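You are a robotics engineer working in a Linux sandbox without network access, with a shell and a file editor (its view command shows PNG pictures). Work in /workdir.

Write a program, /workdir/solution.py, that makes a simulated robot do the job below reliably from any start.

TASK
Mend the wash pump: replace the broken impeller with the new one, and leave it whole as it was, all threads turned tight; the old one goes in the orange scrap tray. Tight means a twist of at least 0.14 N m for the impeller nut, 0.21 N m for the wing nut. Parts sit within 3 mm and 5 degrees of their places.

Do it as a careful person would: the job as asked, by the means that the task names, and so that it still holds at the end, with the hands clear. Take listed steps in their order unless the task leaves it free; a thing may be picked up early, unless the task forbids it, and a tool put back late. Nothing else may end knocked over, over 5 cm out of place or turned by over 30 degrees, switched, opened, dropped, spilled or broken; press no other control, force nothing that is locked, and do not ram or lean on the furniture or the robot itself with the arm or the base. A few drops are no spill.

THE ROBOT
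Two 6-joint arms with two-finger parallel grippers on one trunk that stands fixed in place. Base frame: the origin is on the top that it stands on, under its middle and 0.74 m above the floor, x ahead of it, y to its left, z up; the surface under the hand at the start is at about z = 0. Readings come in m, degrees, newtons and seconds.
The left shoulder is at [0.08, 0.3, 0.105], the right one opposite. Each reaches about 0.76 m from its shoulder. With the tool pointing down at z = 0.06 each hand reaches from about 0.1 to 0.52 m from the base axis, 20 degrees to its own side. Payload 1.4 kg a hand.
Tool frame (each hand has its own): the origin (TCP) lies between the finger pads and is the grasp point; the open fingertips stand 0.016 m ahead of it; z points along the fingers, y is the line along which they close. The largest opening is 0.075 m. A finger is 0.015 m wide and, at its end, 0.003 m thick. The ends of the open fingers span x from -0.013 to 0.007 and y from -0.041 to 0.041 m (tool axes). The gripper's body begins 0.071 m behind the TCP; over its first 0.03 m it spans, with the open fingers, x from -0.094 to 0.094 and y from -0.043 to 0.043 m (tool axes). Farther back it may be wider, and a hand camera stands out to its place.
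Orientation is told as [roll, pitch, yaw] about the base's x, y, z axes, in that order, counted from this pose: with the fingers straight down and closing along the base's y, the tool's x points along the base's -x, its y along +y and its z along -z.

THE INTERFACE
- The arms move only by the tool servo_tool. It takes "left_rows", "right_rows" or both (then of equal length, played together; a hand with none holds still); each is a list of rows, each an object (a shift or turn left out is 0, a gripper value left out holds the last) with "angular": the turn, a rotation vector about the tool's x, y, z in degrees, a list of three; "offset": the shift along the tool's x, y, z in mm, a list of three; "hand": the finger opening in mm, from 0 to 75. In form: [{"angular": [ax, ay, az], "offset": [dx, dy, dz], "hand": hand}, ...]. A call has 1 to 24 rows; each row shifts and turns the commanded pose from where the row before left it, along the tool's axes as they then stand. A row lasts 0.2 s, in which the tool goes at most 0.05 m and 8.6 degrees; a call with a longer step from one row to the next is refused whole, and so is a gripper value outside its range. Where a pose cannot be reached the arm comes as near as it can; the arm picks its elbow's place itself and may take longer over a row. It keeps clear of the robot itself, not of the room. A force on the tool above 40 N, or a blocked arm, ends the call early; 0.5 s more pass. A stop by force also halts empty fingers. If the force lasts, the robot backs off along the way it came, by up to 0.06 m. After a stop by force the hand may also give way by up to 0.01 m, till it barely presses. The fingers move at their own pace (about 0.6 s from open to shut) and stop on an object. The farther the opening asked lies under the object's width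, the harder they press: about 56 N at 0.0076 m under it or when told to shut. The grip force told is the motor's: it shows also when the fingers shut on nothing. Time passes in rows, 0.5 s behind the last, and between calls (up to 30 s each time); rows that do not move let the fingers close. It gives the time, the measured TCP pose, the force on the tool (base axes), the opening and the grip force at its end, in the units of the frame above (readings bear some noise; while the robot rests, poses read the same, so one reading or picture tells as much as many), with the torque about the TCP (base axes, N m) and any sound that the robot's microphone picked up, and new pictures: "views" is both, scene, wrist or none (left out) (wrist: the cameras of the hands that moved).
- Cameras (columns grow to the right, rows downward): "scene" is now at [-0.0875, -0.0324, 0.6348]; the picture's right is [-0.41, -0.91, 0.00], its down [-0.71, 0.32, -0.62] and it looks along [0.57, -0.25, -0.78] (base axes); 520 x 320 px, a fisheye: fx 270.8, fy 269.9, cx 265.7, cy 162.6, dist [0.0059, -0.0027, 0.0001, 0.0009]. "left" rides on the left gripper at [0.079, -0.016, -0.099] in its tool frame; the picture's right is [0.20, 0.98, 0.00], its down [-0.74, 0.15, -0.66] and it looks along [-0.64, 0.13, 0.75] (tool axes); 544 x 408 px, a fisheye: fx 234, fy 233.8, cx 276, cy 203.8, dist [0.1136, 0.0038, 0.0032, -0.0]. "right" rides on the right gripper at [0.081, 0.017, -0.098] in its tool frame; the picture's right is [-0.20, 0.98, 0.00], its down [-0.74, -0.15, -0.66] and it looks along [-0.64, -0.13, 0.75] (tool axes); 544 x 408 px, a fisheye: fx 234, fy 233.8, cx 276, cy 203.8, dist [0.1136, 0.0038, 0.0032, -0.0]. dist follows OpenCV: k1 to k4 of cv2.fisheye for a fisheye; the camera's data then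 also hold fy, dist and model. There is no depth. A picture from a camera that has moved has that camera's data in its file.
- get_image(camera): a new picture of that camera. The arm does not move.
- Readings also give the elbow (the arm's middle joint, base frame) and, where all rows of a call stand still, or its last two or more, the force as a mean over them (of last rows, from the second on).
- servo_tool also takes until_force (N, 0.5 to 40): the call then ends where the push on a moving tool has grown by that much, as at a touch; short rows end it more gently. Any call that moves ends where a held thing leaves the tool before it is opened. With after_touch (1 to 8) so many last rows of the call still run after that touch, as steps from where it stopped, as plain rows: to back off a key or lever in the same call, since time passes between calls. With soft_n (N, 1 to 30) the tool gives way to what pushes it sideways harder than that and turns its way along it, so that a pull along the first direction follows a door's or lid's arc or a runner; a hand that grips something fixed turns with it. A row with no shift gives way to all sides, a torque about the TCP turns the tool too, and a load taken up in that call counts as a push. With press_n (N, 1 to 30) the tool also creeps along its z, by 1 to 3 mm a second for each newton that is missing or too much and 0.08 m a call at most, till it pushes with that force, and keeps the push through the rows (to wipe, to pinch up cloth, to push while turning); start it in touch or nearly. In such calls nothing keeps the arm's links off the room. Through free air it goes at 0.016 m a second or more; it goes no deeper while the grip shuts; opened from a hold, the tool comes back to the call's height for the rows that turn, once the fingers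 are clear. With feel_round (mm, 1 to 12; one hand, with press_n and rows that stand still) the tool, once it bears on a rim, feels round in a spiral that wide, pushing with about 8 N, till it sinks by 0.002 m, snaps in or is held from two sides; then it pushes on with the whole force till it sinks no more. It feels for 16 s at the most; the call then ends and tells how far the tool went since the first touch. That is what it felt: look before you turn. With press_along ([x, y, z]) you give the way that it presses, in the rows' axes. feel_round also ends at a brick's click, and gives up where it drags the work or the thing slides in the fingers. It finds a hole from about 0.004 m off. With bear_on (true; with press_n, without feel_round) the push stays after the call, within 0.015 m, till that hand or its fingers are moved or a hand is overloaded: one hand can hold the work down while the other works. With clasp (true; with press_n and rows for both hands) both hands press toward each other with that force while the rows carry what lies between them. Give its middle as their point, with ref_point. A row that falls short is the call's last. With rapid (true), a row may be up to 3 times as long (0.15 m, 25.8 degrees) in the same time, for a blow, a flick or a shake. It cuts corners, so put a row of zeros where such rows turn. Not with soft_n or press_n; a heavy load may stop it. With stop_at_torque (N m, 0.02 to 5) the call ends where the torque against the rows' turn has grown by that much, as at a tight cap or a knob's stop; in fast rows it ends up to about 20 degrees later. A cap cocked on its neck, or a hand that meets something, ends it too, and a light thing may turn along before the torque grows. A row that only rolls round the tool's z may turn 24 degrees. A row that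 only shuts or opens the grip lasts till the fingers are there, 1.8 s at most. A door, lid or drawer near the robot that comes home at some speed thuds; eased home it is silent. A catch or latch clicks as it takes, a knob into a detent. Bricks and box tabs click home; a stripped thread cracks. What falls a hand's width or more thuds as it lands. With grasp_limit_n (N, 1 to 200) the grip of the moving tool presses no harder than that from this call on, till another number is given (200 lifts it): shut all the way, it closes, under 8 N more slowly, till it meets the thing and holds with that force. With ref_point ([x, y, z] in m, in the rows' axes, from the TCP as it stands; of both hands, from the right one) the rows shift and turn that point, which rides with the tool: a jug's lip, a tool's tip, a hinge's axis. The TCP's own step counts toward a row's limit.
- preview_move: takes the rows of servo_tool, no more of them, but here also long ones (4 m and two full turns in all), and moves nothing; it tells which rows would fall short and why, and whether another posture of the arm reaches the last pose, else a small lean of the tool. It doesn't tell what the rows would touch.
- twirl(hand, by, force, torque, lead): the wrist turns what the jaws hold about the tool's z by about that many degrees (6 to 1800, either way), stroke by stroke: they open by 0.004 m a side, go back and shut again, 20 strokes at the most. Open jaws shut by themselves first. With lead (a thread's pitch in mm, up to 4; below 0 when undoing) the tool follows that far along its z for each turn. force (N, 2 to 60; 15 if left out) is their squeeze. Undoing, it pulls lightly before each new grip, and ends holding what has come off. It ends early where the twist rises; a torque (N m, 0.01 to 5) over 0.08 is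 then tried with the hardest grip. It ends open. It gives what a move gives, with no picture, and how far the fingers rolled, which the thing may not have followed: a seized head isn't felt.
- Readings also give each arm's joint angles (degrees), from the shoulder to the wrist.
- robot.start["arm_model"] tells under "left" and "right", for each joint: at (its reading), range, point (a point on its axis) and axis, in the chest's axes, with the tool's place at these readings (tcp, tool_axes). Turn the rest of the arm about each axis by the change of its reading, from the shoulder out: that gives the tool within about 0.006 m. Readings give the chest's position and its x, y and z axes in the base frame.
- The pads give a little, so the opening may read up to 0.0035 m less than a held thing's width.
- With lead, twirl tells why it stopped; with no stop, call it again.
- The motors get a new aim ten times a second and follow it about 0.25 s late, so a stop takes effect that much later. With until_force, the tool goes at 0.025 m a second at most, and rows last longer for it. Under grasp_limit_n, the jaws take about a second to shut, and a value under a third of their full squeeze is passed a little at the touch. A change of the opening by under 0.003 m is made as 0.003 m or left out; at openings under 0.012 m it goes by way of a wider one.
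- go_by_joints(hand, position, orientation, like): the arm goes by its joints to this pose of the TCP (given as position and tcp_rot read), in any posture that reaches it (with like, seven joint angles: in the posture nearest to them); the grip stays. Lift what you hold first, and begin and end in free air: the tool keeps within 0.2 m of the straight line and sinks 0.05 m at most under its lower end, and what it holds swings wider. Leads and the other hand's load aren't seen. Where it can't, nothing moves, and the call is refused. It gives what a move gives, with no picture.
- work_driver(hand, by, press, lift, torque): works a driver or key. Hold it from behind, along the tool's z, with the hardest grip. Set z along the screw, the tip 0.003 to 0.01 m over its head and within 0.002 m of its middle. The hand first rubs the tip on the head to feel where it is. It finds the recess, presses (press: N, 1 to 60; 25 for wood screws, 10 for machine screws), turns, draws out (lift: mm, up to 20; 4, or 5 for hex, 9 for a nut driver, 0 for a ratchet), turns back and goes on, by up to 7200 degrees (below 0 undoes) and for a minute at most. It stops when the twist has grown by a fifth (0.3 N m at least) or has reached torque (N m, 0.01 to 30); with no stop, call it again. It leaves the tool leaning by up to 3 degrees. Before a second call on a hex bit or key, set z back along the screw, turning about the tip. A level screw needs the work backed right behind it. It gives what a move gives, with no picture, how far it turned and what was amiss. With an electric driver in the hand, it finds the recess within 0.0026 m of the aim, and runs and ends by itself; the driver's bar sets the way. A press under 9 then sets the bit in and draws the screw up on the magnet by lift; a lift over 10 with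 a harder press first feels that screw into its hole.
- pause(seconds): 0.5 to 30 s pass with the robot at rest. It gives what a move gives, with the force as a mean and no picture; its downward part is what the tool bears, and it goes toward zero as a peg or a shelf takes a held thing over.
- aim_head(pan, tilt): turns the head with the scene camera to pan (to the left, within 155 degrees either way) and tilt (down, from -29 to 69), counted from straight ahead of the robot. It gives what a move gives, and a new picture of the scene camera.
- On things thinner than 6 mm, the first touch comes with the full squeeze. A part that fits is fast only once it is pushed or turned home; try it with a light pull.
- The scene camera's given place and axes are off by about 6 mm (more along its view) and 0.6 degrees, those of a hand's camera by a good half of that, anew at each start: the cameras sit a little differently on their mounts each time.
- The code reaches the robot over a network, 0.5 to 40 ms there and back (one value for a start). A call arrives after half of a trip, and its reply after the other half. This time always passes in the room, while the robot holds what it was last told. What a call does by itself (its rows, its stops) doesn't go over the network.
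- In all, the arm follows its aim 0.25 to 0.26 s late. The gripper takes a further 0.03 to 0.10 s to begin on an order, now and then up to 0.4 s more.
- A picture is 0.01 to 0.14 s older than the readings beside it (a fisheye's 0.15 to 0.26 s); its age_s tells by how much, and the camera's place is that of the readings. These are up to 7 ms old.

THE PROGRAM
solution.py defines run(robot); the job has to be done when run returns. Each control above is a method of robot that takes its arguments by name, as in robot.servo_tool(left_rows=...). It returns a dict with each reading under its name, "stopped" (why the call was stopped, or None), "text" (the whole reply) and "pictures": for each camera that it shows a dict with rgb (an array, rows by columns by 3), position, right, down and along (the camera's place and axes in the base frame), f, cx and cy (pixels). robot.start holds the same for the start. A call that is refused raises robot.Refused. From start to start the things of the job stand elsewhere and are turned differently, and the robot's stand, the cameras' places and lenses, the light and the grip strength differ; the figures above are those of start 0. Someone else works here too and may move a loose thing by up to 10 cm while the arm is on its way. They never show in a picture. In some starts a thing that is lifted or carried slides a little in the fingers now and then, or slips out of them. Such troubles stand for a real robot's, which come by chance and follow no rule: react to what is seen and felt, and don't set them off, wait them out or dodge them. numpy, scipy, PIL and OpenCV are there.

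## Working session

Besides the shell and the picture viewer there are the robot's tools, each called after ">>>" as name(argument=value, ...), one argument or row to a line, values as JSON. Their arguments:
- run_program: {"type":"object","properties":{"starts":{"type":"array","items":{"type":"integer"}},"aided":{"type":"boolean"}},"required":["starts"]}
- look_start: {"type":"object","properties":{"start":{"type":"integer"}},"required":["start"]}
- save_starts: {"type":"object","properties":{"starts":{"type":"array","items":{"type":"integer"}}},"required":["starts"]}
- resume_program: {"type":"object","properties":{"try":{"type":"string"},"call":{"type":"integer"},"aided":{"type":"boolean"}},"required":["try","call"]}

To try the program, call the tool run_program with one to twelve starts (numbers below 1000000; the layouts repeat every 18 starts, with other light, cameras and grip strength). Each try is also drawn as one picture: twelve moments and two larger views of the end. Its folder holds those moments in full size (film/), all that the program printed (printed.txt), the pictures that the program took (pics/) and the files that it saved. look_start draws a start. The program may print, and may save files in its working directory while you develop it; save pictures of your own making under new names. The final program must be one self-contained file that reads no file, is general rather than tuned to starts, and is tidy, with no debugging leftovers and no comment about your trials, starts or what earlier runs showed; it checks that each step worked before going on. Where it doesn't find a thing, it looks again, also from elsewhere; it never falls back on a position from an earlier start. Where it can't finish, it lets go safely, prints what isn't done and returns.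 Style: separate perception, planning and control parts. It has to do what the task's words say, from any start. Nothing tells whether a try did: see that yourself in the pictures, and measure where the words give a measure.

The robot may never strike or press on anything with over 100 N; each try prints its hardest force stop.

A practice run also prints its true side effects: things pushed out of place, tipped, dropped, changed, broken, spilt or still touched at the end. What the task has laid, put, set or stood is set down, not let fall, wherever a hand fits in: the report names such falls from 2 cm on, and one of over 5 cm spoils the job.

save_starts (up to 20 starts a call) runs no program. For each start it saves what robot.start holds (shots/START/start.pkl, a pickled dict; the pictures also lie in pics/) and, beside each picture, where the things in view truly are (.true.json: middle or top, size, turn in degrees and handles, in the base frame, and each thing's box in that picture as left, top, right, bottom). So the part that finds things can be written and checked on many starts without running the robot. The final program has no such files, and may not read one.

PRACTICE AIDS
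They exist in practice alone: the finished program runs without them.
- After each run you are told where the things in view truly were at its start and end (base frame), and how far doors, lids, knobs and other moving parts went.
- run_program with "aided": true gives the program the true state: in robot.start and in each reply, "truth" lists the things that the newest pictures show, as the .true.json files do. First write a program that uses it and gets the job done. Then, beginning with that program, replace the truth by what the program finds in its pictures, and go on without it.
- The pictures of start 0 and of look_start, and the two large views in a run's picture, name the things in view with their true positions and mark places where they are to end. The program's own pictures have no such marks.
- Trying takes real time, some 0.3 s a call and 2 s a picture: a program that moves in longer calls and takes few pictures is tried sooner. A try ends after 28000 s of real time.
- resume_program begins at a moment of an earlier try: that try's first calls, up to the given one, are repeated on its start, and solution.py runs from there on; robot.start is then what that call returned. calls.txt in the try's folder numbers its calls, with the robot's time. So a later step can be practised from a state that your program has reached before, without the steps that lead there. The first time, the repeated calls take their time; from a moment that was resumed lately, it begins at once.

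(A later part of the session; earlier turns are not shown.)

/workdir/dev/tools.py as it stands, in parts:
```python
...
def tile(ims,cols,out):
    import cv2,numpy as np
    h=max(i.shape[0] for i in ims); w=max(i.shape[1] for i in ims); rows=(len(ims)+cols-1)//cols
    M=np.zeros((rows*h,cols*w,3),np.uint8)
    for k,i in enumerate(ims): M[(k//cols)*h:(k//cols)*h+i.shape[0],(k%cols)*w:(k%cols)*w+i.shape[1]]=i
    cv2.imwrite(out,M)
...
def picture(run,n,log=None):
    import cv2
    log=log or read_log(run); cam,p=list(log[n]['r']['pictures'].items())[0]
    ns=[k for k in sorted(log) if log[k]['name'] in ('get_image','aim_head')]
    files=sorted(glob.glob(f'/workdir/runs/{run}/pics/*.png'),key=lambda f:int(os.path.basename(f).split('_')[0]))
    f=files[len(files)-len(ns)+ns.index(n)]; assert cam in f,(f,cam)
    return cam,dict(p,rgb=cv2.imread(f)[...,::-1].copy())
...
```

>>> run_program(
  starts=[112,113,114,115,116,117,118,119,120,121,122,123],
  aided=false,
)

```text
start 112: the program ran to its end; ended at 1046 s after 658 calls; force stops 0; side effects: none; picture: runs/027_start112/film.png
truly, at the start (base frame, m): new impeller middle [0.132, -0.069, 0.015], turned -125.0 degrees; guide ring middle [0.26, 0.0, 0.091], turned -90.0 degrees; pump housing middle [0.253, 0.0, 0.104], turned -90.0 degrees; wing nut middle [0.32, 0.0, 0.12], turned -90.0 degrees; wing nut middle [0.226, 0.049, 0.12], turned -90.0 degrees; wing nut middle [0.226, -0.049, 0.12], turned -90.0 degrees; scrap top [0.25, -0.31, 0.012], turned -90.0 degrees; orange scrap tray middle [0.25, -0.31, 0.019], turned -90.0 degrees; teal t-shirt middle [0.311, -0.567, 0.032], its own corners (two of the hem, then the upper outer ends) [[0.315, -0.646, 0.001], [0.307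, -0.574, 0.001], [0.409, -0.518, 0.001], [0.234, -0.622, 0.001]], the middle of its top edge [0.333, -0.483, 0.005], 21% lying open; pump leaflet middle [0.596, 0.024, 0.133], turned -91.0 degrees; wash pump motor middle [0.26, 0.0, 0.065], turned -90.0 degrees; green parts board middle [0.27, 0.0, 0.004], turned -90.0 degrees
truly, at the end (base frame, m): new impeller middle [0.26, 0.0, 0.085], turned -157.0 degrees; guide ring middle [0.214, 0.17, 0.025], turned -134.0 degrees; pump housing middle [0.237, -0.164, 0.038], turned -90.0 degrees; impeller nut middle [0.38, 0.275, 0.016], turned -178.0 degrees; wing nut middle [0.363, 0.156, 0.018], turned -46.0 degrees; wing nut middle [0.367, 0.231, 0.018], turned -34.0 degrees; broken impeller middle [0.249, -0.308, 0.019], turned -104.0 degrees; scrap top [0.25, -0.31, 0.012], turned -90.0 degrees; teal t-shirt middle [0.311, -0.567, 0.032], its own corners (two of the hem, then the upper outer ends) [[0.315, -0.646, 0.001], [0.307, -0.574, 0.001], [0.409, -0.518, 0.001], [0.234, -0.622, 0.001]], the middle of its top edge [0.333, -0.483, 0.005], 21% lying open; orange scrap tray middle [0.25, -0.31, 0.019], turned -90.0 degrees
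Trying to fit the impeller nut: the impeller nut has slipped out of the fingers.
Trying to fit the impeller nut: the impeller nut does not go on.
Trying to fit the impeller nut: the impeller nut does not go on.
Trying to fit the impeller nut: the impeller nut does not go on.
Trying to fit the impeller nut: the impeller nut does not go on.
Trying to fit the impeller nut: the impeller nut does not go on.
Not done: fit the impeller nut; fit the guide ring; fit the housing; fit the wing nut; fit the wing nut; fit the wing nut; check the scrap tray; take the hands away.

start 113: the program ran to its end; ended at 1619 s after 865 calls; force stops 0; side effects: none; picture: runs/027_start113/film.png
truly, at the start (base frame, m): new impeller middle [0.254, -0.142, 0.015], turned -99.0 degrees; pump housing middle [0.253, 0.05, 0.104], turned -90.0 degrees; wing nut middle [0.32, 0.05, 0.12], turned -90.0 degrees; wing nut middle [0.226, 0.099, 0.12], turned -90.0 degrees; wing nut middle [0.226, 0.001, 0.12], turned -90.0 degrees; scrap top [0.25, -0.26, 0.012], turned -90.0 degrees; orange scrap tray middle [0.25, -0.26, 0.019], turned -90.0 degrees; teal t-shirt middle [0.311, -0.517, 0.032], its own corners (two of the hem, then the upper outer ends) [[0.315, -0.596, 0.001], [0.307, -0.524, 0.001], [0.409, -0.468, 0.001], [0.234, -0.572, 0.001]], the middle of its top edge [0.333, -0.433, 0.005], 21% lying open; wash pump motor middle [0.26, 0.05, 0.065], turned -90.0 degrees; green parts board middle [0.27, 0.05, 0.004], turned -90.0 degrees; pump leaflet middle [0.595, 0.05, 0.133], turned -90.0 degrees
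truly, at the end (base frame, m): new impeller middle [0.26, 0.05, 0.085], turned -137.0 degrees; guide ring middle [0.26, 0.051, 0.091], turned -90.0 degrees; pump housing middle [0.253, 0.051, 0.104], turned -90.0 degrees; impeller nut middle [0.26, 0.05, 0.099], turned 36.0 degrees; wing nut middle [0.32, 0.05, 0.12], turned 30.0 degrees; wing nut middle [0.226, 0.1, 0.12], turned 23.0 degrees; wing nut middle [0.226, 0.001, 0.12], turned 134.0 degrees; broken impeller middle [0.249, -0.26, 0.019], turned -78.0 degrees; scrap top [0.25, -0.26, 0.012], turned -90.0 degrees; teal t-shirt middle [0.311, -0.517, 0.032], its own corners (two of the hem, then the upper outer ends) [[0.315, -0.596, 0.001], [0.307, -0.524, 0.001], [0.409, -0.468, 0.001], [0.234, -0.572, 0.001]], the middle of its top edge [0.333, -0.433, 0.005], 21% lying open; orange scrap tray middle [0.25, -0.26, 0.019], turned -90.0 degrees
Trying to fit the impeller nut: the impeller nut has slipped out of the fingers.
Trying to fit the impeller nut: the impeller nut has slipped out of the fingers.
Trying to fit the housing: the housing has slipped out of the fingers.
The pump is mended. Tightened to (N m): impeller nut 0.27, wing nut 0.39, wing nut 0.35, wing nut 0.39.

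start 114: the program ran to its end; ended at 1405 s after 722 calls; force stops 0; side effects: none; picture: runs/027_start114/film.png
truly, at the start (base frame, m): new impeller middle [0.103, -0.129, 0.011], turned -145.0 degrees; pump housing middle [0.253, 0.0, 0.104], turned -90.0 degrees; wing nut middle [0.32, 0.0, 0.12], turned -90.0 degrees; wing nut middle [0.226, 0.049, 0.12], turned -90.0 degrees; wing nut middle [0.226, -0.049, 0.12], turned -90.0 degrees; scrap top [0.246, -0.258, 0.012], turned -8.0 degrees; orange scrap tray middle [0.246, -0.258, 0.019], turned -8.0 degrees; teal t-shirt middle [0.311, -0.567, 0.032], its own corners (two of the hem, then the upper outer ends) [[0.315, -0.646, 0.001], [0.307, -0.574, 0.001], [0.409, -0.518, 0.001], [0.234, -0.622, 0.001]], the middle of its top edge [0.333, -0.483, 0.005], 21% lying open; wash pump motor middle [0.26, 0.0, 0.065], turned -90.0 degrees; green parts board middle [0.27, 0.0, 0.004], turned -90.0 degrees; pump leaflet middle [0.595, 0.0, 0.133], turned -90.0 degrees
truly, at the end (base frame, m): new impeller middle [0.26, 0.0, 0.085], turned -30.0 degrees; guide ring middle [0.26, 0.0, 0.091], turned -90.0 degrees; pump housing middle [0.254, 0.0, 0.104], turned -90.0 degrees; impeller nut middle [0.261, 0.0, 0.099], turned 61.0 degrees; wing nut middle [0.321, 0.0, 0.12], turned 25.0 degrees; wing nut middle [0.227, 0.05, 0.12], turned 13.0 degrees; wing nut middle [0.226, -0.049, 0.12], turned 129.0 degrees; broken impeller middle [0.246, -0.258, 0.019], turned -119.0 degrees; scrap top [0.246, -0.258, 0.012], turned -9.0 degrees; teal t-shirt middle [0.311, -0.567, 0.032], its own corners (two of the hem, then the upper outer ends) [[0.315, -0.646, 0.001], [0.307, -0.574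, 0.001], [0.409, -0.518, 0.001], [0.234, -0.622, 0.001]], the middle of its top edge [0.333, -0.483, 0.005], 21% lying open; orange scrap tray middle [0.246, -0.258, 0.019], turned -9.0 degrees
The pump is mended. Tightened to (N m): impeller nut 0.28, wing nut 0.36, wing nut 0.39, wing nut 0.37.

start 115: the program ran to its end; ended at 1434 s after 766 calls; force stops 0; side effects: none; picture: runs/027_start115/film.png
truly, at the start (base frame, m): new impeller middle [0.244, -0.212, 0.015], turned -5.0 degrees; pump housing middle [0.253, 0.0, 0.104], turned -90.0 degrees; wing nut middle [0.32, 0.0, 0.12], turned -90.0 degrees; wing nut middle [0.226, 0.049, 0.12], turned -90.0 degrees; wing nut middle [0.226, -0.049, 0.12], turned -90.0 degrees; scrap top [0.25, -0.31, 0.012], turned -90.0 degrees; orange scrap tray middle [0.25, -0.31, 0.019], turned -90.0 degrees; teal t-shirt middle [0.311, -0.567, 0.032], its own corners (two of the hem, then the upper outer ends) [[0.315, -0.646, 0.001], [0.307, -0.574, 0.001], [0.409, -0.518, 0.001], [0.234, -0.622, 0.001]], the middle of its top edge [0.333, -0.483, 0.005], 21% lying open; wash pump motor middle [0.26, 0.0, 0.065], turned -90.0 degrees; green parts board middle [0.27, 0.0, 0.004], turned -90.0 degrees; pump leaflet middle [0.595, 0.0, 0.133], turned -90.0 degrees
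truly, at the end (base frame, m): guide ring middle [0.259, 0.0, 0.091], turned -90.0 degrees; pump housing middle [0.253, 0.0, 0.104], turned -90.0 degrees; wing nut middle [0.32, 0.0, 0.12], turned 120.0 degrees; wing nut middle [0.226, 0.049, 0.12], turned 7.0 degrees; wing nut middle [0.226, -0.049, 0.12], turned 129.0 degrees; broken impeller middle [0.248, -0.31, 0.019], turned -104.0 degrees; scrap top [0.25, -0.311, 0.012], turned -90.0 degrees; teal t-shirt middle [0.311, -0.567, 0.032], its own corners (two of the hem, then the upper outer ends) [[0.315, -0.646, 0.001], [0.307, -0.574, 0.001], [0.409, -0.518, 0.001], [0.234, -0.622, 0.001]], the middle of its top edge [0.333, -0.483, 0.005], 21% lying open; orange scrap tray middle [0.25, -0.311, 0.019], turned -90.0 degrees
The pump is mended. Tightened to (N m): impeller nut 0.29, wing nut 0.37, wing nut 0.38, wing nut 0.37.

start 116: the program ran to its end; ended at 1485 s after 788 calls; force stops 0; side effects: none; picture: runs/027_start116/film.png
truly, at the start (base frame, m): new impeller middle [0.236, -0.201, 0.015], turned 69.0 degrees; guide ring middle [0.26, 0.0, 0.091], turned -90.0 degrees; pump housing middle [0.253, 0.0, 0.104], turned -90.0 degrees; wing nut middle [0.32, 0.0, 0.12], turned -90.0 degrees; wing nut middle [0.226, 0.049, 0.12], turned -90.0 degrees; wing nut middle [0.226, -0.049, 0.12], turned -90.0 degrees; scrap top [0.25, -0.31, 0.012], turned -90.0 degrees; orange scrap tray middle [0.25, -0.31, 0.019], turned -90.0 degrees; teal t-shirt middle [0.311, -0.567, 0.032], its own corners (two of the hem, then the upper outer ends) [[0.315, -0.646, 0.001], [0.307, -0.574, 0.001], [0.409, -0.518, 0.001], [0.234, -0.622, 0.001]], the middle of its top edge [0.333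, -0.483, 0.005], 21% lying open; wash pump motor middle [0.26, 0.0, 0.065], turned -90.0 degrees; green parts board middle [0.27, 0.0, 0.004], turned -90.0 degrees; pump leaflet middle [0.595, 0.009, 0.133], turned -92.0 degrees
truly, at the end (base frame, m): new impeller middle [0.261, 0.0, 0.085], turned 142.0 degrees; guide ring middle [0.26, 0.001, 0.091], turned -90.0 degrees; pump housing middle [0.254, 0.0, 0.104], turned -90.0 degrees; impeller nut middle [0.261, 0.001, 0.099], turned 117.0 degrees; wing nut middle [0.321, 0.0, 0.12], turned 25.0 degrees; wing nut middle [0.226, 0.05, 0.12], turned 12.0 degrees; wing nut middle [0.226, -0.049, 0.12], turned 130.0 degrees; broken impeller middle [0.251, -0.309, 0.019], turned -108.0 degrees; scrap top [0.25, -0.31, 0.012], turned -90.0 degrees; teal t-shirt middle [0.311, -0.567, 0.032], its own corners (two of the hem, then the upper outer ends) [[0.315, -0.646, 0.001], [0.307, -0.574, 0.001], [0.409, -0.518, 0.001], [0.234, -0.622, 0.001]], the middle of its top edge [0.333, -0.483, 0.005], 21% lying open; orange scrap tray middle [0.25, -0.31, 0.019], turned -90.0 degrees
Trying to fit the impeller nut: the fingers do not get hold of the impeller nut.
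The pump is mended. Tightened to (N m): impeller nut 0.28, wing nut 0.39, wing nut 0.35, wing nut 0.36.

start 117: the program ran to its end; ended at 1345 s after 728 calls; force stops 0; side effects: none; picture: runs/027_start117/film.png
truly, at the start (base frame, m): new impeller middle [0.195, -0.141, 0.015], turned -71.0 degrees; pump housing middle [0.253, 0.0, 0.104], turned -90.0 degrees; wing nut middle [0.32, 0.0, 0.12], turned -90.0 degrees; wing nut middle [0.226, 0.049, 0.12], turned -90.0 degrees; wing nut middle [0.226, -0.049, 0.12], turned -90.0 degrees; scrap top [0.25, -0.31, 0.012], turned -90.0 degrees; orange scrap tray middle [0.25, -0.31, 0.019], turned -90.0 degrees; teal t-shirt middle [0.311, -0.567, 0.032], its own corners (two of the hem, then the upper outer ends) [[0.315, -0.646, 0.001], [0.307, -0.574, 0.001], [0.409, -0.518, 0.001], [0.234, -0.622, 0.001]], the middle of its top edge [0.333, -0.483, 0.005], 21% lying open; pump leaflet middle [0.605, -0.059, 0.133], turned -90.0 degrees; wash pump motor middle [0.26, 0.0, 0.065], turned -90.0 degrees; green parts board middle [0.27, 0.0, 0.004], turned -90.0 degrees
truly, at the end (base frame, m): new impeller middle [0.26, 0.001, 0.085], turned -94.0 degrees; guide ring middle [0.26, 0.001, 0.091], turned -90.0 degrees; pump housing middle [0.253, 0.001, 0.104], turned -90.0 degrees; impeller nut middle [0.26, 0.001, 0.099], turned 69.0 degrees; wing nut middle [0.32, 0.0, 0.12], turned 27.0 degrees; wing nut middle [0.226, 0.05, 0.12], turned 15.0 degrees; wing nut middle [0.225, -0.048, 0.12], turned 127.0 degrees; broken impeller middle [0.252, -0.307, 0.019], turned -104.0 degrees; scrap top [0.25, -0.31, 0.012], turned -90.0 degrees; teal t-shirt middle [0.311, -0.567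, 0.032], its own corners (two of the hem, then the upper outer ends) [[0.315, -0.646, 0.001], [0.307, -0.574, 0.001], [0.409, -0.518, 0.001], [0.234, -0.622, 0.001]], the middle of its top edge [0.333, -0.483, 0.005], 21% lying open; orange scrap tray middle [0.25, -0.31, 0.019], turned -90.0 degrees
The pump is mended. Tightened to (N m): impeller nut 0.28, wing nut 0.33, wing nut 0.35, wing nut 0.40.

start 118: the program ran to its end; ended at 1343 s after 725 calls; force stops 0; side effects: none; picture: runs/027_start118/film.png
truly, at the start (base frame, m): new impeller middle [0.16, -0.152, 0.015], turned 124.0 degrees; guide ring middle [0.26, 0.0, 0.091], turned -90.0 degrees; pump housing middle [0.253, 0.0, 0.104], turned -90.0 degrees; wing nut middle [0.32, 0.0, 0.12], turned -90.0 degrees; wing nut middle [0.226, 0.049, 0.12], turned -90.0 degrees; wing nut middle [0.226, -0.049, 0.12], turned -90.0 degrees; scrap top [0.25, -0.31, 0.012], turned -90.0 degrees; orange scrap tray middle [0.25, -0.31, 0.019], turned -90.0 degrees; teal t-shirt middle [0.311, -0.567, 0.032], its own corners (two of the hem, then the upper outer ends) [[0.315, -0.646, 0.001], [0.307, -0.574, 0.001], [0.409, -0.518, 0.001], [0.234, -0.622, 0.001]], the middle of its top edge [0.333, -0.483, 0.005], 21% lying open; wash pump motor middle [0.26, 0.0, 0.065], turned -90.0 degrees; green parts board middle [0.27, 0.0, 0.004], turned -90.0 degrees; pump leaflet middle [0.599, -0.013, 0.133], turned -91.0 degrees
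truly, at the end (base frame, m): new impeller middle [0.26, 0.0, 0.085], turned -176.0 degrees; guide ring middle [0.26, 0.0, 0.091], turned -90.0 degrees; pump housing middle [0.253, 0.0, 0.104], turned -90.0 degrees; impeller nut middle [0.26, 0.0, 0.099], turned 69.0 degrees; wing nut middle [0.32, 0.0, 0.12], turned 25.0 degrees; wing nut middle [0.226, 0.049, 0.12], turned 18.0 degrees; wing nut middle [0.226, -0.049, 0.12], turned 125.0 degrees; broken impeller middle [0.25, -0.309, 0.019], turned -103.0 degrees; scrap top [0.25, -0.31, 0.012], turned -90.0 degrees; teal t-shirt middle [0.311, -0.567, 0.032], its own corners (two of the hem, then the upper outer ends) [[0.315, -0.646, 0.001], [0.307, -0.574, 0.001], [0.409, -0.518, 0.001], [0.234, -0.622, 0.001]], the middle of its top edge [0.333, -0.483, 0.005], 21% lying open; orange scrap tray middle [0.25, -0.31, 0.019], turned -90.0 degrees
The pump is mended. Tightened to (N m): impeller nut 0.30, wing nut 0.36, wing nut 0.39, wing nut 0.36.

start 119: the program ran to its end; ended at 1418 s after 755 calls; force stops 0; side effects: none; picture: runs/027_start119/film.png
truly, at the start (base frame, m): new impeller middle [0.175, -0.125, 0.015], turned 91.0 degrees; guide ring middle [0.26, 0.0, 0.091], turned -90.0 degrees; pump housing middle [0.253, 0.0, 0.104], turned -90.0 degrees; wing nut middle [0.32, 0.0, 0.12], turned -90.0 degrees; wing nut middle [0.226, 0.049, 0.12], turned -90.0 degrees; wing nut middle [0.226, -0.049, 0.12], turned -90.0 degrees; scrap top [0.261, -0.26, 0.012], turned -34.0 degrees; orange scrap tray middle [0.261, -0.26, 0.019], turned -34.0 degrees; pump leaflet middle [0.597, -0.073, 0.133], turned -89.0 degrees; teal t-shirt middle [0.311, -0.567, 0.032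], its own corners (two of the hem, then the upper outer ends) [[0.315, -0.646, 0.001], [0.307, -0.574, 0.001], [0.409, -0.518, 0.001], [0.234, -0.622, 0.001]], the middle of its top edge [0.333, -0.483, 0.005], 21% lying open; wash pump motor middle [0.26, 0.0, 0.065], turned -90.0 degrees; green parts board middle [0.27, 0.0, 0.004], turned -90.0 degrees
truly, at the end (base frame, m): new impeller middle [0.26, 0.0, 0.085], turned 75.0 degrees; guide ring middle [0.26, 0.001, 0.091], turned -91.0 degrees; pump housing middle [0.254, 0.001, 0.104], turned -90.0 degrees; impeller nut middle [0.26, 0.0, 0.099], turned 63.0 degrees; wing nut middle [0.32, 0.0, 0.12], turned 24.0 degrees; wing nut middle [0.226, 0.05, 0.12], turned 15.0 degrees; wing nut middle [0.225, -0.049, 0.12], turned 126.0 degrees; broken impeller middle [0.259, -0.259, 0.019], turned -63.0 degrees; scrap top [0.261, -0.26, 0.012], turned -34.0 degrees; teal t-shirt middle [0.311, -0.567, 0.032], its own corners (two of the hem, then the upper outer ends) [[0.315, -0.646, 0.001], [0.307, -0.574, 0.001], [0.409, -0.518, 0.001], [0.234, -0.622, 0.001]], the middle of its top edge [0.333, -0.483, 0.005], 21% lying open; orange scrap tray middle [0.261, -0.26, 0.019], turned -34.0 degrees
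Trying to fit the wing nut: the wing nut has slipped out of the fingers.
The pump is mended. Tightened to (N m): impeller nut 0.28, wing nut 0.36, wing nut 0.35, wing nut 0.37.

start 120: the program ran to its end; ended at 1307 s after 717 calls; force stops 0; side effects: none; picture: runs/027_start120/film.png
truly, at the start (base frame, m): new impeller middle [0.18, -0.237, 0.015], turned -119.0 degrees; guide ring middle [0.26, -0.1, 0.091], turned -90.0 degrees; pump housing middle [0.253, -0.1, 0.104], turned -90.0 degrees; wing nut middle [0.32, -0.1, 0.12], turned -90.0 degrees; wing nut middle [0.226, -0.051, 0.12], turned -90.0 degrees; wing nut middle [0.226, -0.149, 0.12], turned -90.0 degrees; scrap top [0.217, -0.398, 0.012], turned -97.0 degrees; orange scrap tray middle [0.217, -0.398, 0.019], turned -97.0 degrees; wash pump motor middle [0.26, -0.1, 0.065], turned -90.0 degrees; green parts board middle [0.27, -0.1, 0.004], turned -90.0 degrees; pump leaflet middle [0.595, -0.1, 0.133], turned -90.0 degrees; teal t-shirt middle [0.311, -0.667, 0.032], its own corners (two of the hem, then the upper outer ends) [[0.315, -0.746, 0.001], [0.307, -0.674, 0.001], [0.409, -0.618, 0.001], [0.234, -0.722, 0.001]], the middle of its top edge [0.333, -0.583, 0.005], 21% lying open
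truly, at the end (base frame, m): new impeller middle [0.26, -0.1, 0.085], turned -68.0 degrees; guide ring middle [0.26, -0.1, 0.091], turned -90.0 degrees; pump housing middle [0.253, -0.1, 0.104], turned -90.0 degrees; impeller nut middle [0.26, -0.1, 0.099], turned 56.0 degrees; wing nut middle [0.32, -0.1, 0.12], turned 112.0 degrees; wing nut middle [0.225, -0.051, 0.12], turned 135.0 degrees; wing nut middle [0.226, -0.149, 0.12], turned 115.0 degrees; broken impeller middle [0.217, -0.398, 0.019], turned 164.0 degrees; scrap top [0.217, -0.398, 0.012], turned -97.0 degrees; orange scrap tray middle [0.217, -0.398, 0.019], turned -97.0 degrees; teal t-shirt middle [0.311, -0.667, 0.032], its own corners (two of the hem, then the upper outer ends) [[0.315, -0.746, 0.001], [0.307, -0.674, 0.001], [0.409, -0.618, 0.001], [0.234, -0.722, 0.001]], the middle of its top edge [0.333, -0.583, 0.005], 21% lying open; wash pump motor middle [0.26, -0.1, 0.065], turned -90.0 degrees
The pump is mended. Tightened to (N m): impeller nut 0.27, wing nut 0.35, wing nut 0.34, wing nut 0.39.

start 121: the program ran to its end; ended at 1374 s after 732 calls; force stops 0; side effects: none; picture: runs/027_start121/film.png
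truly, at the start (base frame, m): new impeller middle [0.228, -0.179, 0.015], turned -29.0 degrees; guide ring middle [0.26, -0.05, 0.091], turned -90.0 degrees; pump housing middle [0.253, -0.05, 0.104], turned -90.0 degrees; wing nut middle [0.32, -0.05, 0.12], turned -90.0 degrees; wing nut middle [0.226, -0.001, 0.12], turned -90.0 degrees; wing nut middle [0.226, -0.099, 0.12], turned -90.0 degrees; scrap top [0.25, -0.36, 0.012], turned -90.0 degrees; orange scrap tray middle [0.25, -0.36, 0.019], turned -90.0 degrees; pump leaflet middle [0.598, -0.138, 0.133], turned -91.0 degrees; wash pump motor middle [0.26, -0.05, 0.065], turned -90.0 degrees; green parts board middle [0.27, -0.05, 0.004], turned -90.0 degrees; teal t-shirt middle [0.311, -0.617, 0.032], its own corners (two of the hem, then the upper outer ends) [[0.315, -0.696, 0.001], [0.307, -0.624, 0.001], [0.409, -0.568, 0.001], [0.234, -0.672, 0.001]], the middle of its top edge [0.333, -0.533, 0.005], 21% lying open
truly, at the end (base frame, m): guide ring middle [0.259, -0.049, 0.091], turned -90.0 degrees; pump housing middle [0.253, -0.051, 0.104], turned -90.0 degrees; impeller nut middle [0.26, -0.05, 0.099], turned 58.0 degrees; wing nut middle [0.32, -0.05, 0.12], turned 119.0 degrees; wing nut middle [0.225, -0.001, 0.12], turned 138.0 degrees; wing nut middle [0.225, -0.099, 0.12], turned 124.0 degrees; broken impeller middle [0.25, -0.36, 0.019], turned -113.0 degrees; scrap top [0.25, -0.36, 0.012], turned -90.0 degrees; teal t-shirt middle [0.311, -0.617, 0.032], its own corners (two of the hem, then the upper outer ends) [[0.315, -0.696, 0.001], [0.307, -0.624, 0.001], [0.409, -0.568, 0.001], [0.234, -0.672, 0.001]], the middle of its top edge [0.333, -0.533, 0.005], 21% lying open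; orange scrap tray middle [0.25, -0.36, 0.019], turned -90.0 degrees
The pump is mended. Tightened to (N m): impeller nut 0.27, wing nut 0.34, wing nut 0.34, wing nut 0.36.

start 122: the program ran to its end; ended at 1404 s after 736 calls; force stops 0; side effects: none; picture: runs/027_start122/film.png
truly, at the start (base frame, m): new impeller middle [0.113, -0.094, 0.012], turned 128.0 degrees; guide ring middle [0.26, 0.0, 0.091], turned -90.0 degrees; pump housing middle [0.253, 0.0, 0.104], turned -90.0 degrees; wing nut middle [0.32, 0.0, 0.12], turned -90.0 degrees; wing nut middle [0.226, 0.049, 0.12], turned -90.0 degrees; wing nut middle [0.226, -0.049, 0.12], turned -90.0 degrees; scrap top [0.25, -0.31, 0.012], turned -90.0 degrees; orange scrap tray middle [0.25, -0.31, 0.019], turned -90.0 degrees; teal t-shirt middle [0.311, -0.567, 0.032], its own corners (two of the hem, then the upper outer ends) [[0.315, -0.646, 0.001], [0.307, -0.574, 0.001], [0.409, -0.518, 0.001], [0.234, -0.622, 0.001]], the middle of its top edge [0.333, -0.483, 0.005], 21% lying open; pump leaflet middle [0.596, 0.021, 0.133], turned -91.0 degrees; wash pump motor middle [0.26, 0.0, 0.065], turned -90.0 degrees; green parts board middle [0.27, 0.0, 0.004], turned -90.0 degrees
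truly, at the end (base frame, m): new impeller middle [0.26, 0.001, 0.085], turned 109.0 degrees; guide ring middle [0.26, 0.002, 0.091], turned -90.0 degrees; pump housing middle [0.254, 0.001, 0.104], turned -90.0 degrees; impeller nut middle [0.26, 0.001, 0.099], turned -21.0 degrees; wing nut middle [0.32, 0.0, 0.12], turned 8.0 degrees; wing nut middle [0.226, 0.05, 0.12], turned 14.0 degrees; wing nut middle [0.226, -0.048, 0.12], turned 128.0 degrees; broken impeller middle [0.249, -0.311, 0.019], turned -105.0 degrees; scrap top [0.25, -0.309, 0.012], turned -90.0 degrees; teal t-shirt middle [0.311, -0.567, 0.032], its own corners (two of the hem, then the upper outer ends) [[0.315, -0.646, 0.001], [0.307, -0.574, 0.001], [0.409, -0.518, 0.001], [0.234, -0.622, 0.001]], the middle of its top edge [0.333, -0.483, 0.005], 21% lying open; orange scrap tray middle [0.25, -0.309, 0.019], turned -90.0 degrees
Trying to fit the impeller nut: the impeller nut is not where it was.
The pump is mended. Tightened to (N m): impeller nut 0.29, wing nut 0.35, wing nut 0.36, wing nut 0.35.

start 123: the program ran to its end; ended at 1360 s after 743 calls; force stops 0; side effects: none; picture: runs/027_start123/film.png
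truly, at the start (base frame, m): new impeller middle [0.138, -0.025, 0.015], turned 31.0 degrees; guide ring middle [0.26, 0.05, 0.091], turned -90.0 degrees; pump housing middle [0.253, 0.05, 0.104], turned -90.0 degrees; wing nut middle [0.32, 0.05, 0.12], turned -90.0 degrees; wing nut middle [0.226, 0.099, 0.12], turned -90.0 degrees; wing nut middle [0.226, 0.001, 0.12], turned -90.0 degrees; scrap top [0.206, -0.212, 0.012], turned -86.0 degrees; orange scrap tray middle [0.206, -0.212, 0.019], turned -86.0 degrees; teal t-shirt middle [0.311, -0.517, 0.032], its own corners (two of the hem, then the upper outer ends) [[0.315, -0.596, 0.001], [0.307, -0.524, 0.001], [0.409, -0.468, 0.001], [0.234, -0.572, 0.001]], the middle of its top edge [0.333, -0.433, 0.005], 21% lying open; wash pump motor middle [0.26, 0.05, 0.065], turned -90.0 degrees; green parts board middle [0.27, 0.05, 0.004], turned -90.0 degrees; pump leaflet middle [0.595, 0.043, 0.133], turned -87.0 degrees
truly, at the end (base frame, m): new impeller middle [0.26, 0.051, 0.085], turned 116.0 degrees; guide ring middle [0.26, 0.051, 0.091], turned -84.0 degrees; pump housing middle [0.253, 0.051, 0.104], turned -90.0 degrees; impeller nut middle [0.26, 0.051, 0.099], turned 73.0 degrees; wing nut middle [0.32, 0.05, 0.12], turned 29.0 degrees; wing nut middle [0.226, 0.1, 0.12], turned -158.0 degrees; wing nut middle [0.225, 0.002, 0.12], turned -169.0 degrees; broken impeller middle [0.206, -0.214, 0.019], turned -90.0 degrees; scrap top [0.206, -0.212, 0.012], turned -86.0 degrees; teal t-shirt middle [0.311, -0.517, 0.032], its own corners (two of the hem, then the upper outer ends) [[0.315, -0.596, 0.001], [0.307, -0.524, 0.001], [0.409, -0.468, 0.001], [0.234, -0.572, 0.001]], the middle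 of its top edge [0.333, -0.433, 0.005], 21% lying open; orange scrap tray middle [0.206, -0.212, 0.019], turned -86.0 degrees
Trying to take off the wing nut: the wing nut has slipped out of the fingers.
Trying to fit the wing nut: the fingers have missed the wing nut.
The pump is mended. Tightened to (N m): impeller nut 0.27, wing nut 0.33, wing nut 0.35, wing nut 0.36.
```

```bash
cd /workdir; ls runs/027_start112/pics | tail -75 | tr '\n' ' '; echo; sed -n '1,3p' runs/027_start112/calls.txt; awk '$1>=372 && $1<=440' runs/027_start112/calls.txt | awk '{printf "%s:%s:%s ", $1,$2,$4}'; echo; cat /tmp/pics.py
```

```text
527_left.png 530_left.json 530_left.png 537_left.json 537_left.png 539_left.json 539_left.png 546_left.json 546_left.png 548_left.json 548_left.png 556_left.json 556_left.png 558_left.json 558_left.png 567_left.json 567_left.png 572_left.json 572_left.png 575_left.json 575_left.png 583_left.json 583_left.png 585_left.json 585_left.png 592_left.json 592_left.png 594_left.json 594_left.png 600_left.json 600_left.png 602_left.json 602_left.png 612_left.json 612_left.png 617_left.json 617_left.png 620_left.json 620_left.png 626_left.json 626_left.png 628_left.json 628_left.png 636_left.json 636_left.png 638_left.json 638_left.png 647_left.json 647_left.png 649_left.json 649_left.png 656_left.json 656_left.png 661_left.json 661_left.png 664_left.json 664_left.png 673_left.json 673_left.png 675_left.json 675_left.png 681_left.json 681_left.png 683_left.json 683_left.png 690_left.json 690_left.png 692_left.json 692_left.png 701_left.json 701_left.png 706_left.json 706_left.png 712_left.json 712_left.png 
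1 0.8 s go_by_joints
2 4.5 s servo_tool
3 5.3 s go_by_joints
372:686.7:go_by_joints 373:692.0:servo_tool 374:693.6:servo_tool 375:694.6:go_by_joints 376:698.9:servo_tool 377:698.9:get_image 378:701.2:servo_tool 379:701.2:get_image 380:702.6:servo_tool 381:703.7:servo_tool 382:704.8:servo_tool 383:706.3:servo_tool 384:707.8:servo_tool 385:709.4:servo_tool 386:709.4:get_image 387:710.5:go_by_joints 388:712.2:servo_tool 389:713.5:servo_tool 390:715.9:servo_tool 391:716.7:go_by_joints 392:718.2:servo_tool 393:718.2:get_image 394:726.9:go_by_joints 395:729.4:servo_tool 396:729.4:get_image 397:730.8:go_by_joints 398:733.7:servo_tool 399:733.7:get_image 400:736.2:go_by_joints 401:740.5:servo_tool 402:740.5:get_image 403:742.8:servo_tool 404:742.8:get_image 405:744.5:servo_tool 406:747.2:servo_tool 407:748.7:servo_tool 408:750.2:servo_tool 409:750.2:get_image 410:751.4:go_by_joints 411:754.1:servo_tool 412:756.0:servo_tool 413:757.4:servo_tool 414:759.9:servo_tool 415:760.8:go_by_joints 416:764.5:servo_tool 417:764.6:get_image 418:773.2:go_by_joints 419:775.2:servo_tool 420:775.2:get_image 421:777.2:go_by_joints 422:779.1:servo_tool 423:779.1:get_image 424:781.4:servo_tool 425:781.4:get_image 426:783.0:servo_tool 427:784.1:servo_tool 428:785.8:servo_tool 429:787.3:servo_tool 430:788.9:servo_tool 431:788.9:get_image 432:790.0:go_by_joints 433:794.1:servo_tool 434:794.1:get_image 435:795.2:go_by_joints 436:796.3:servo_tool 437:796.3:get_image 438:798.0:servo_tool 439:799.1:servo_tool 440:800.2:servo_tool 
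import os; os.environ['OMP_NUM_THREADS']='1'
import sys,cv2,numpy as np; sys.path.insert(0,'/workdir/dev'); from tools import *
ims=[]
for a in sys.argv[2:]:
    run,n=a.split(':'); run=run.replace('s','_start'); log=read_log(run); n=min(k for k in log if k>=int(n) and log[k]['name'] in ('get_image','aim_head'))
    cam,p=picture(run,n,log); im=(255*(p['rgb'][...,::-1]/255)**0.75).astype(np.uint8); cv2.putText(im,f'{run[4:]}:{n}',(3,14),0,.45,(0,255,255),1); ims.append(im)
tile(ims,int(sys.argv[1]),'/workdir/v/pics.png')
```

View /workdir/runs/027_start112/film.png

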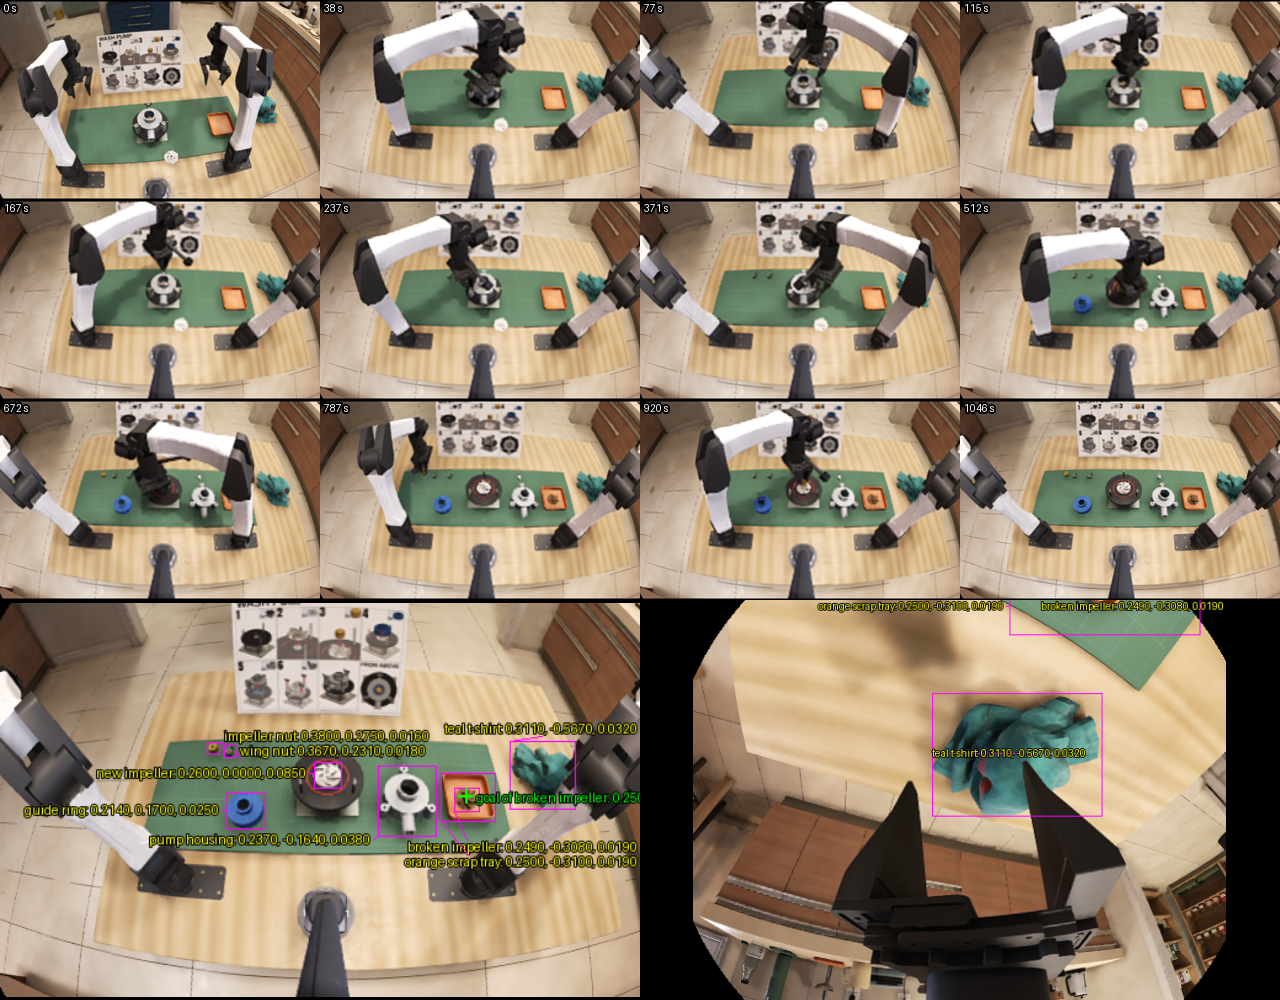

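```bash
cd /workdir && cat > /tmp/pp.py <<'EOF'
"""pp.py cols run call... : the program's pictures at calls of a plain run (cropped round the fingers)"""
import sys,cv2,glob,os,numpy as np; sys.path.insert(0,'/workdir/dev'); from tools import tile
run=sys.argv[2]; calls=[int(l.split()[0]) for l in open(f'/workdir/runs/{run}/calls.txt') if l.split()[3] in ('get_image','aim_head')]
files=sorted(glob.glob(f'/workdir/runs/{run}/pics/*.png'),key=lambda f:int(os.path.basename(f).split('_')[0]))[-len(calls):]
ims=[]
for a in sys.argv[3:]:
    full=a.endswith('f'); n=min(c for c in calls if c>=int(a.rstrip('f'))); im=cv2.imread(files[calls.index(n)])
    im=cv2.resize(im,(400,300),interpolation=cv2.INTER_AREA) if full else cv2.resize(im[100:250,185:385],(400,300),interpolation=cv2.INTER_CUBIC)
    im=(255*(im/255)**0.7).astype(np.uint8); cv2.putText(im,str(n),(3,14),0,.5,(0,255,255),1); ims.append(im)
tile(ims,int(sys.argv[1]),'/workdir/v/pics.png')
EOF
python3 /tmp/pp.py 4 027_start112 377 379 386 393f 396f 399f 402 404 409 417f 420f 423 425 431 434 437
```

```text
(no output)
```

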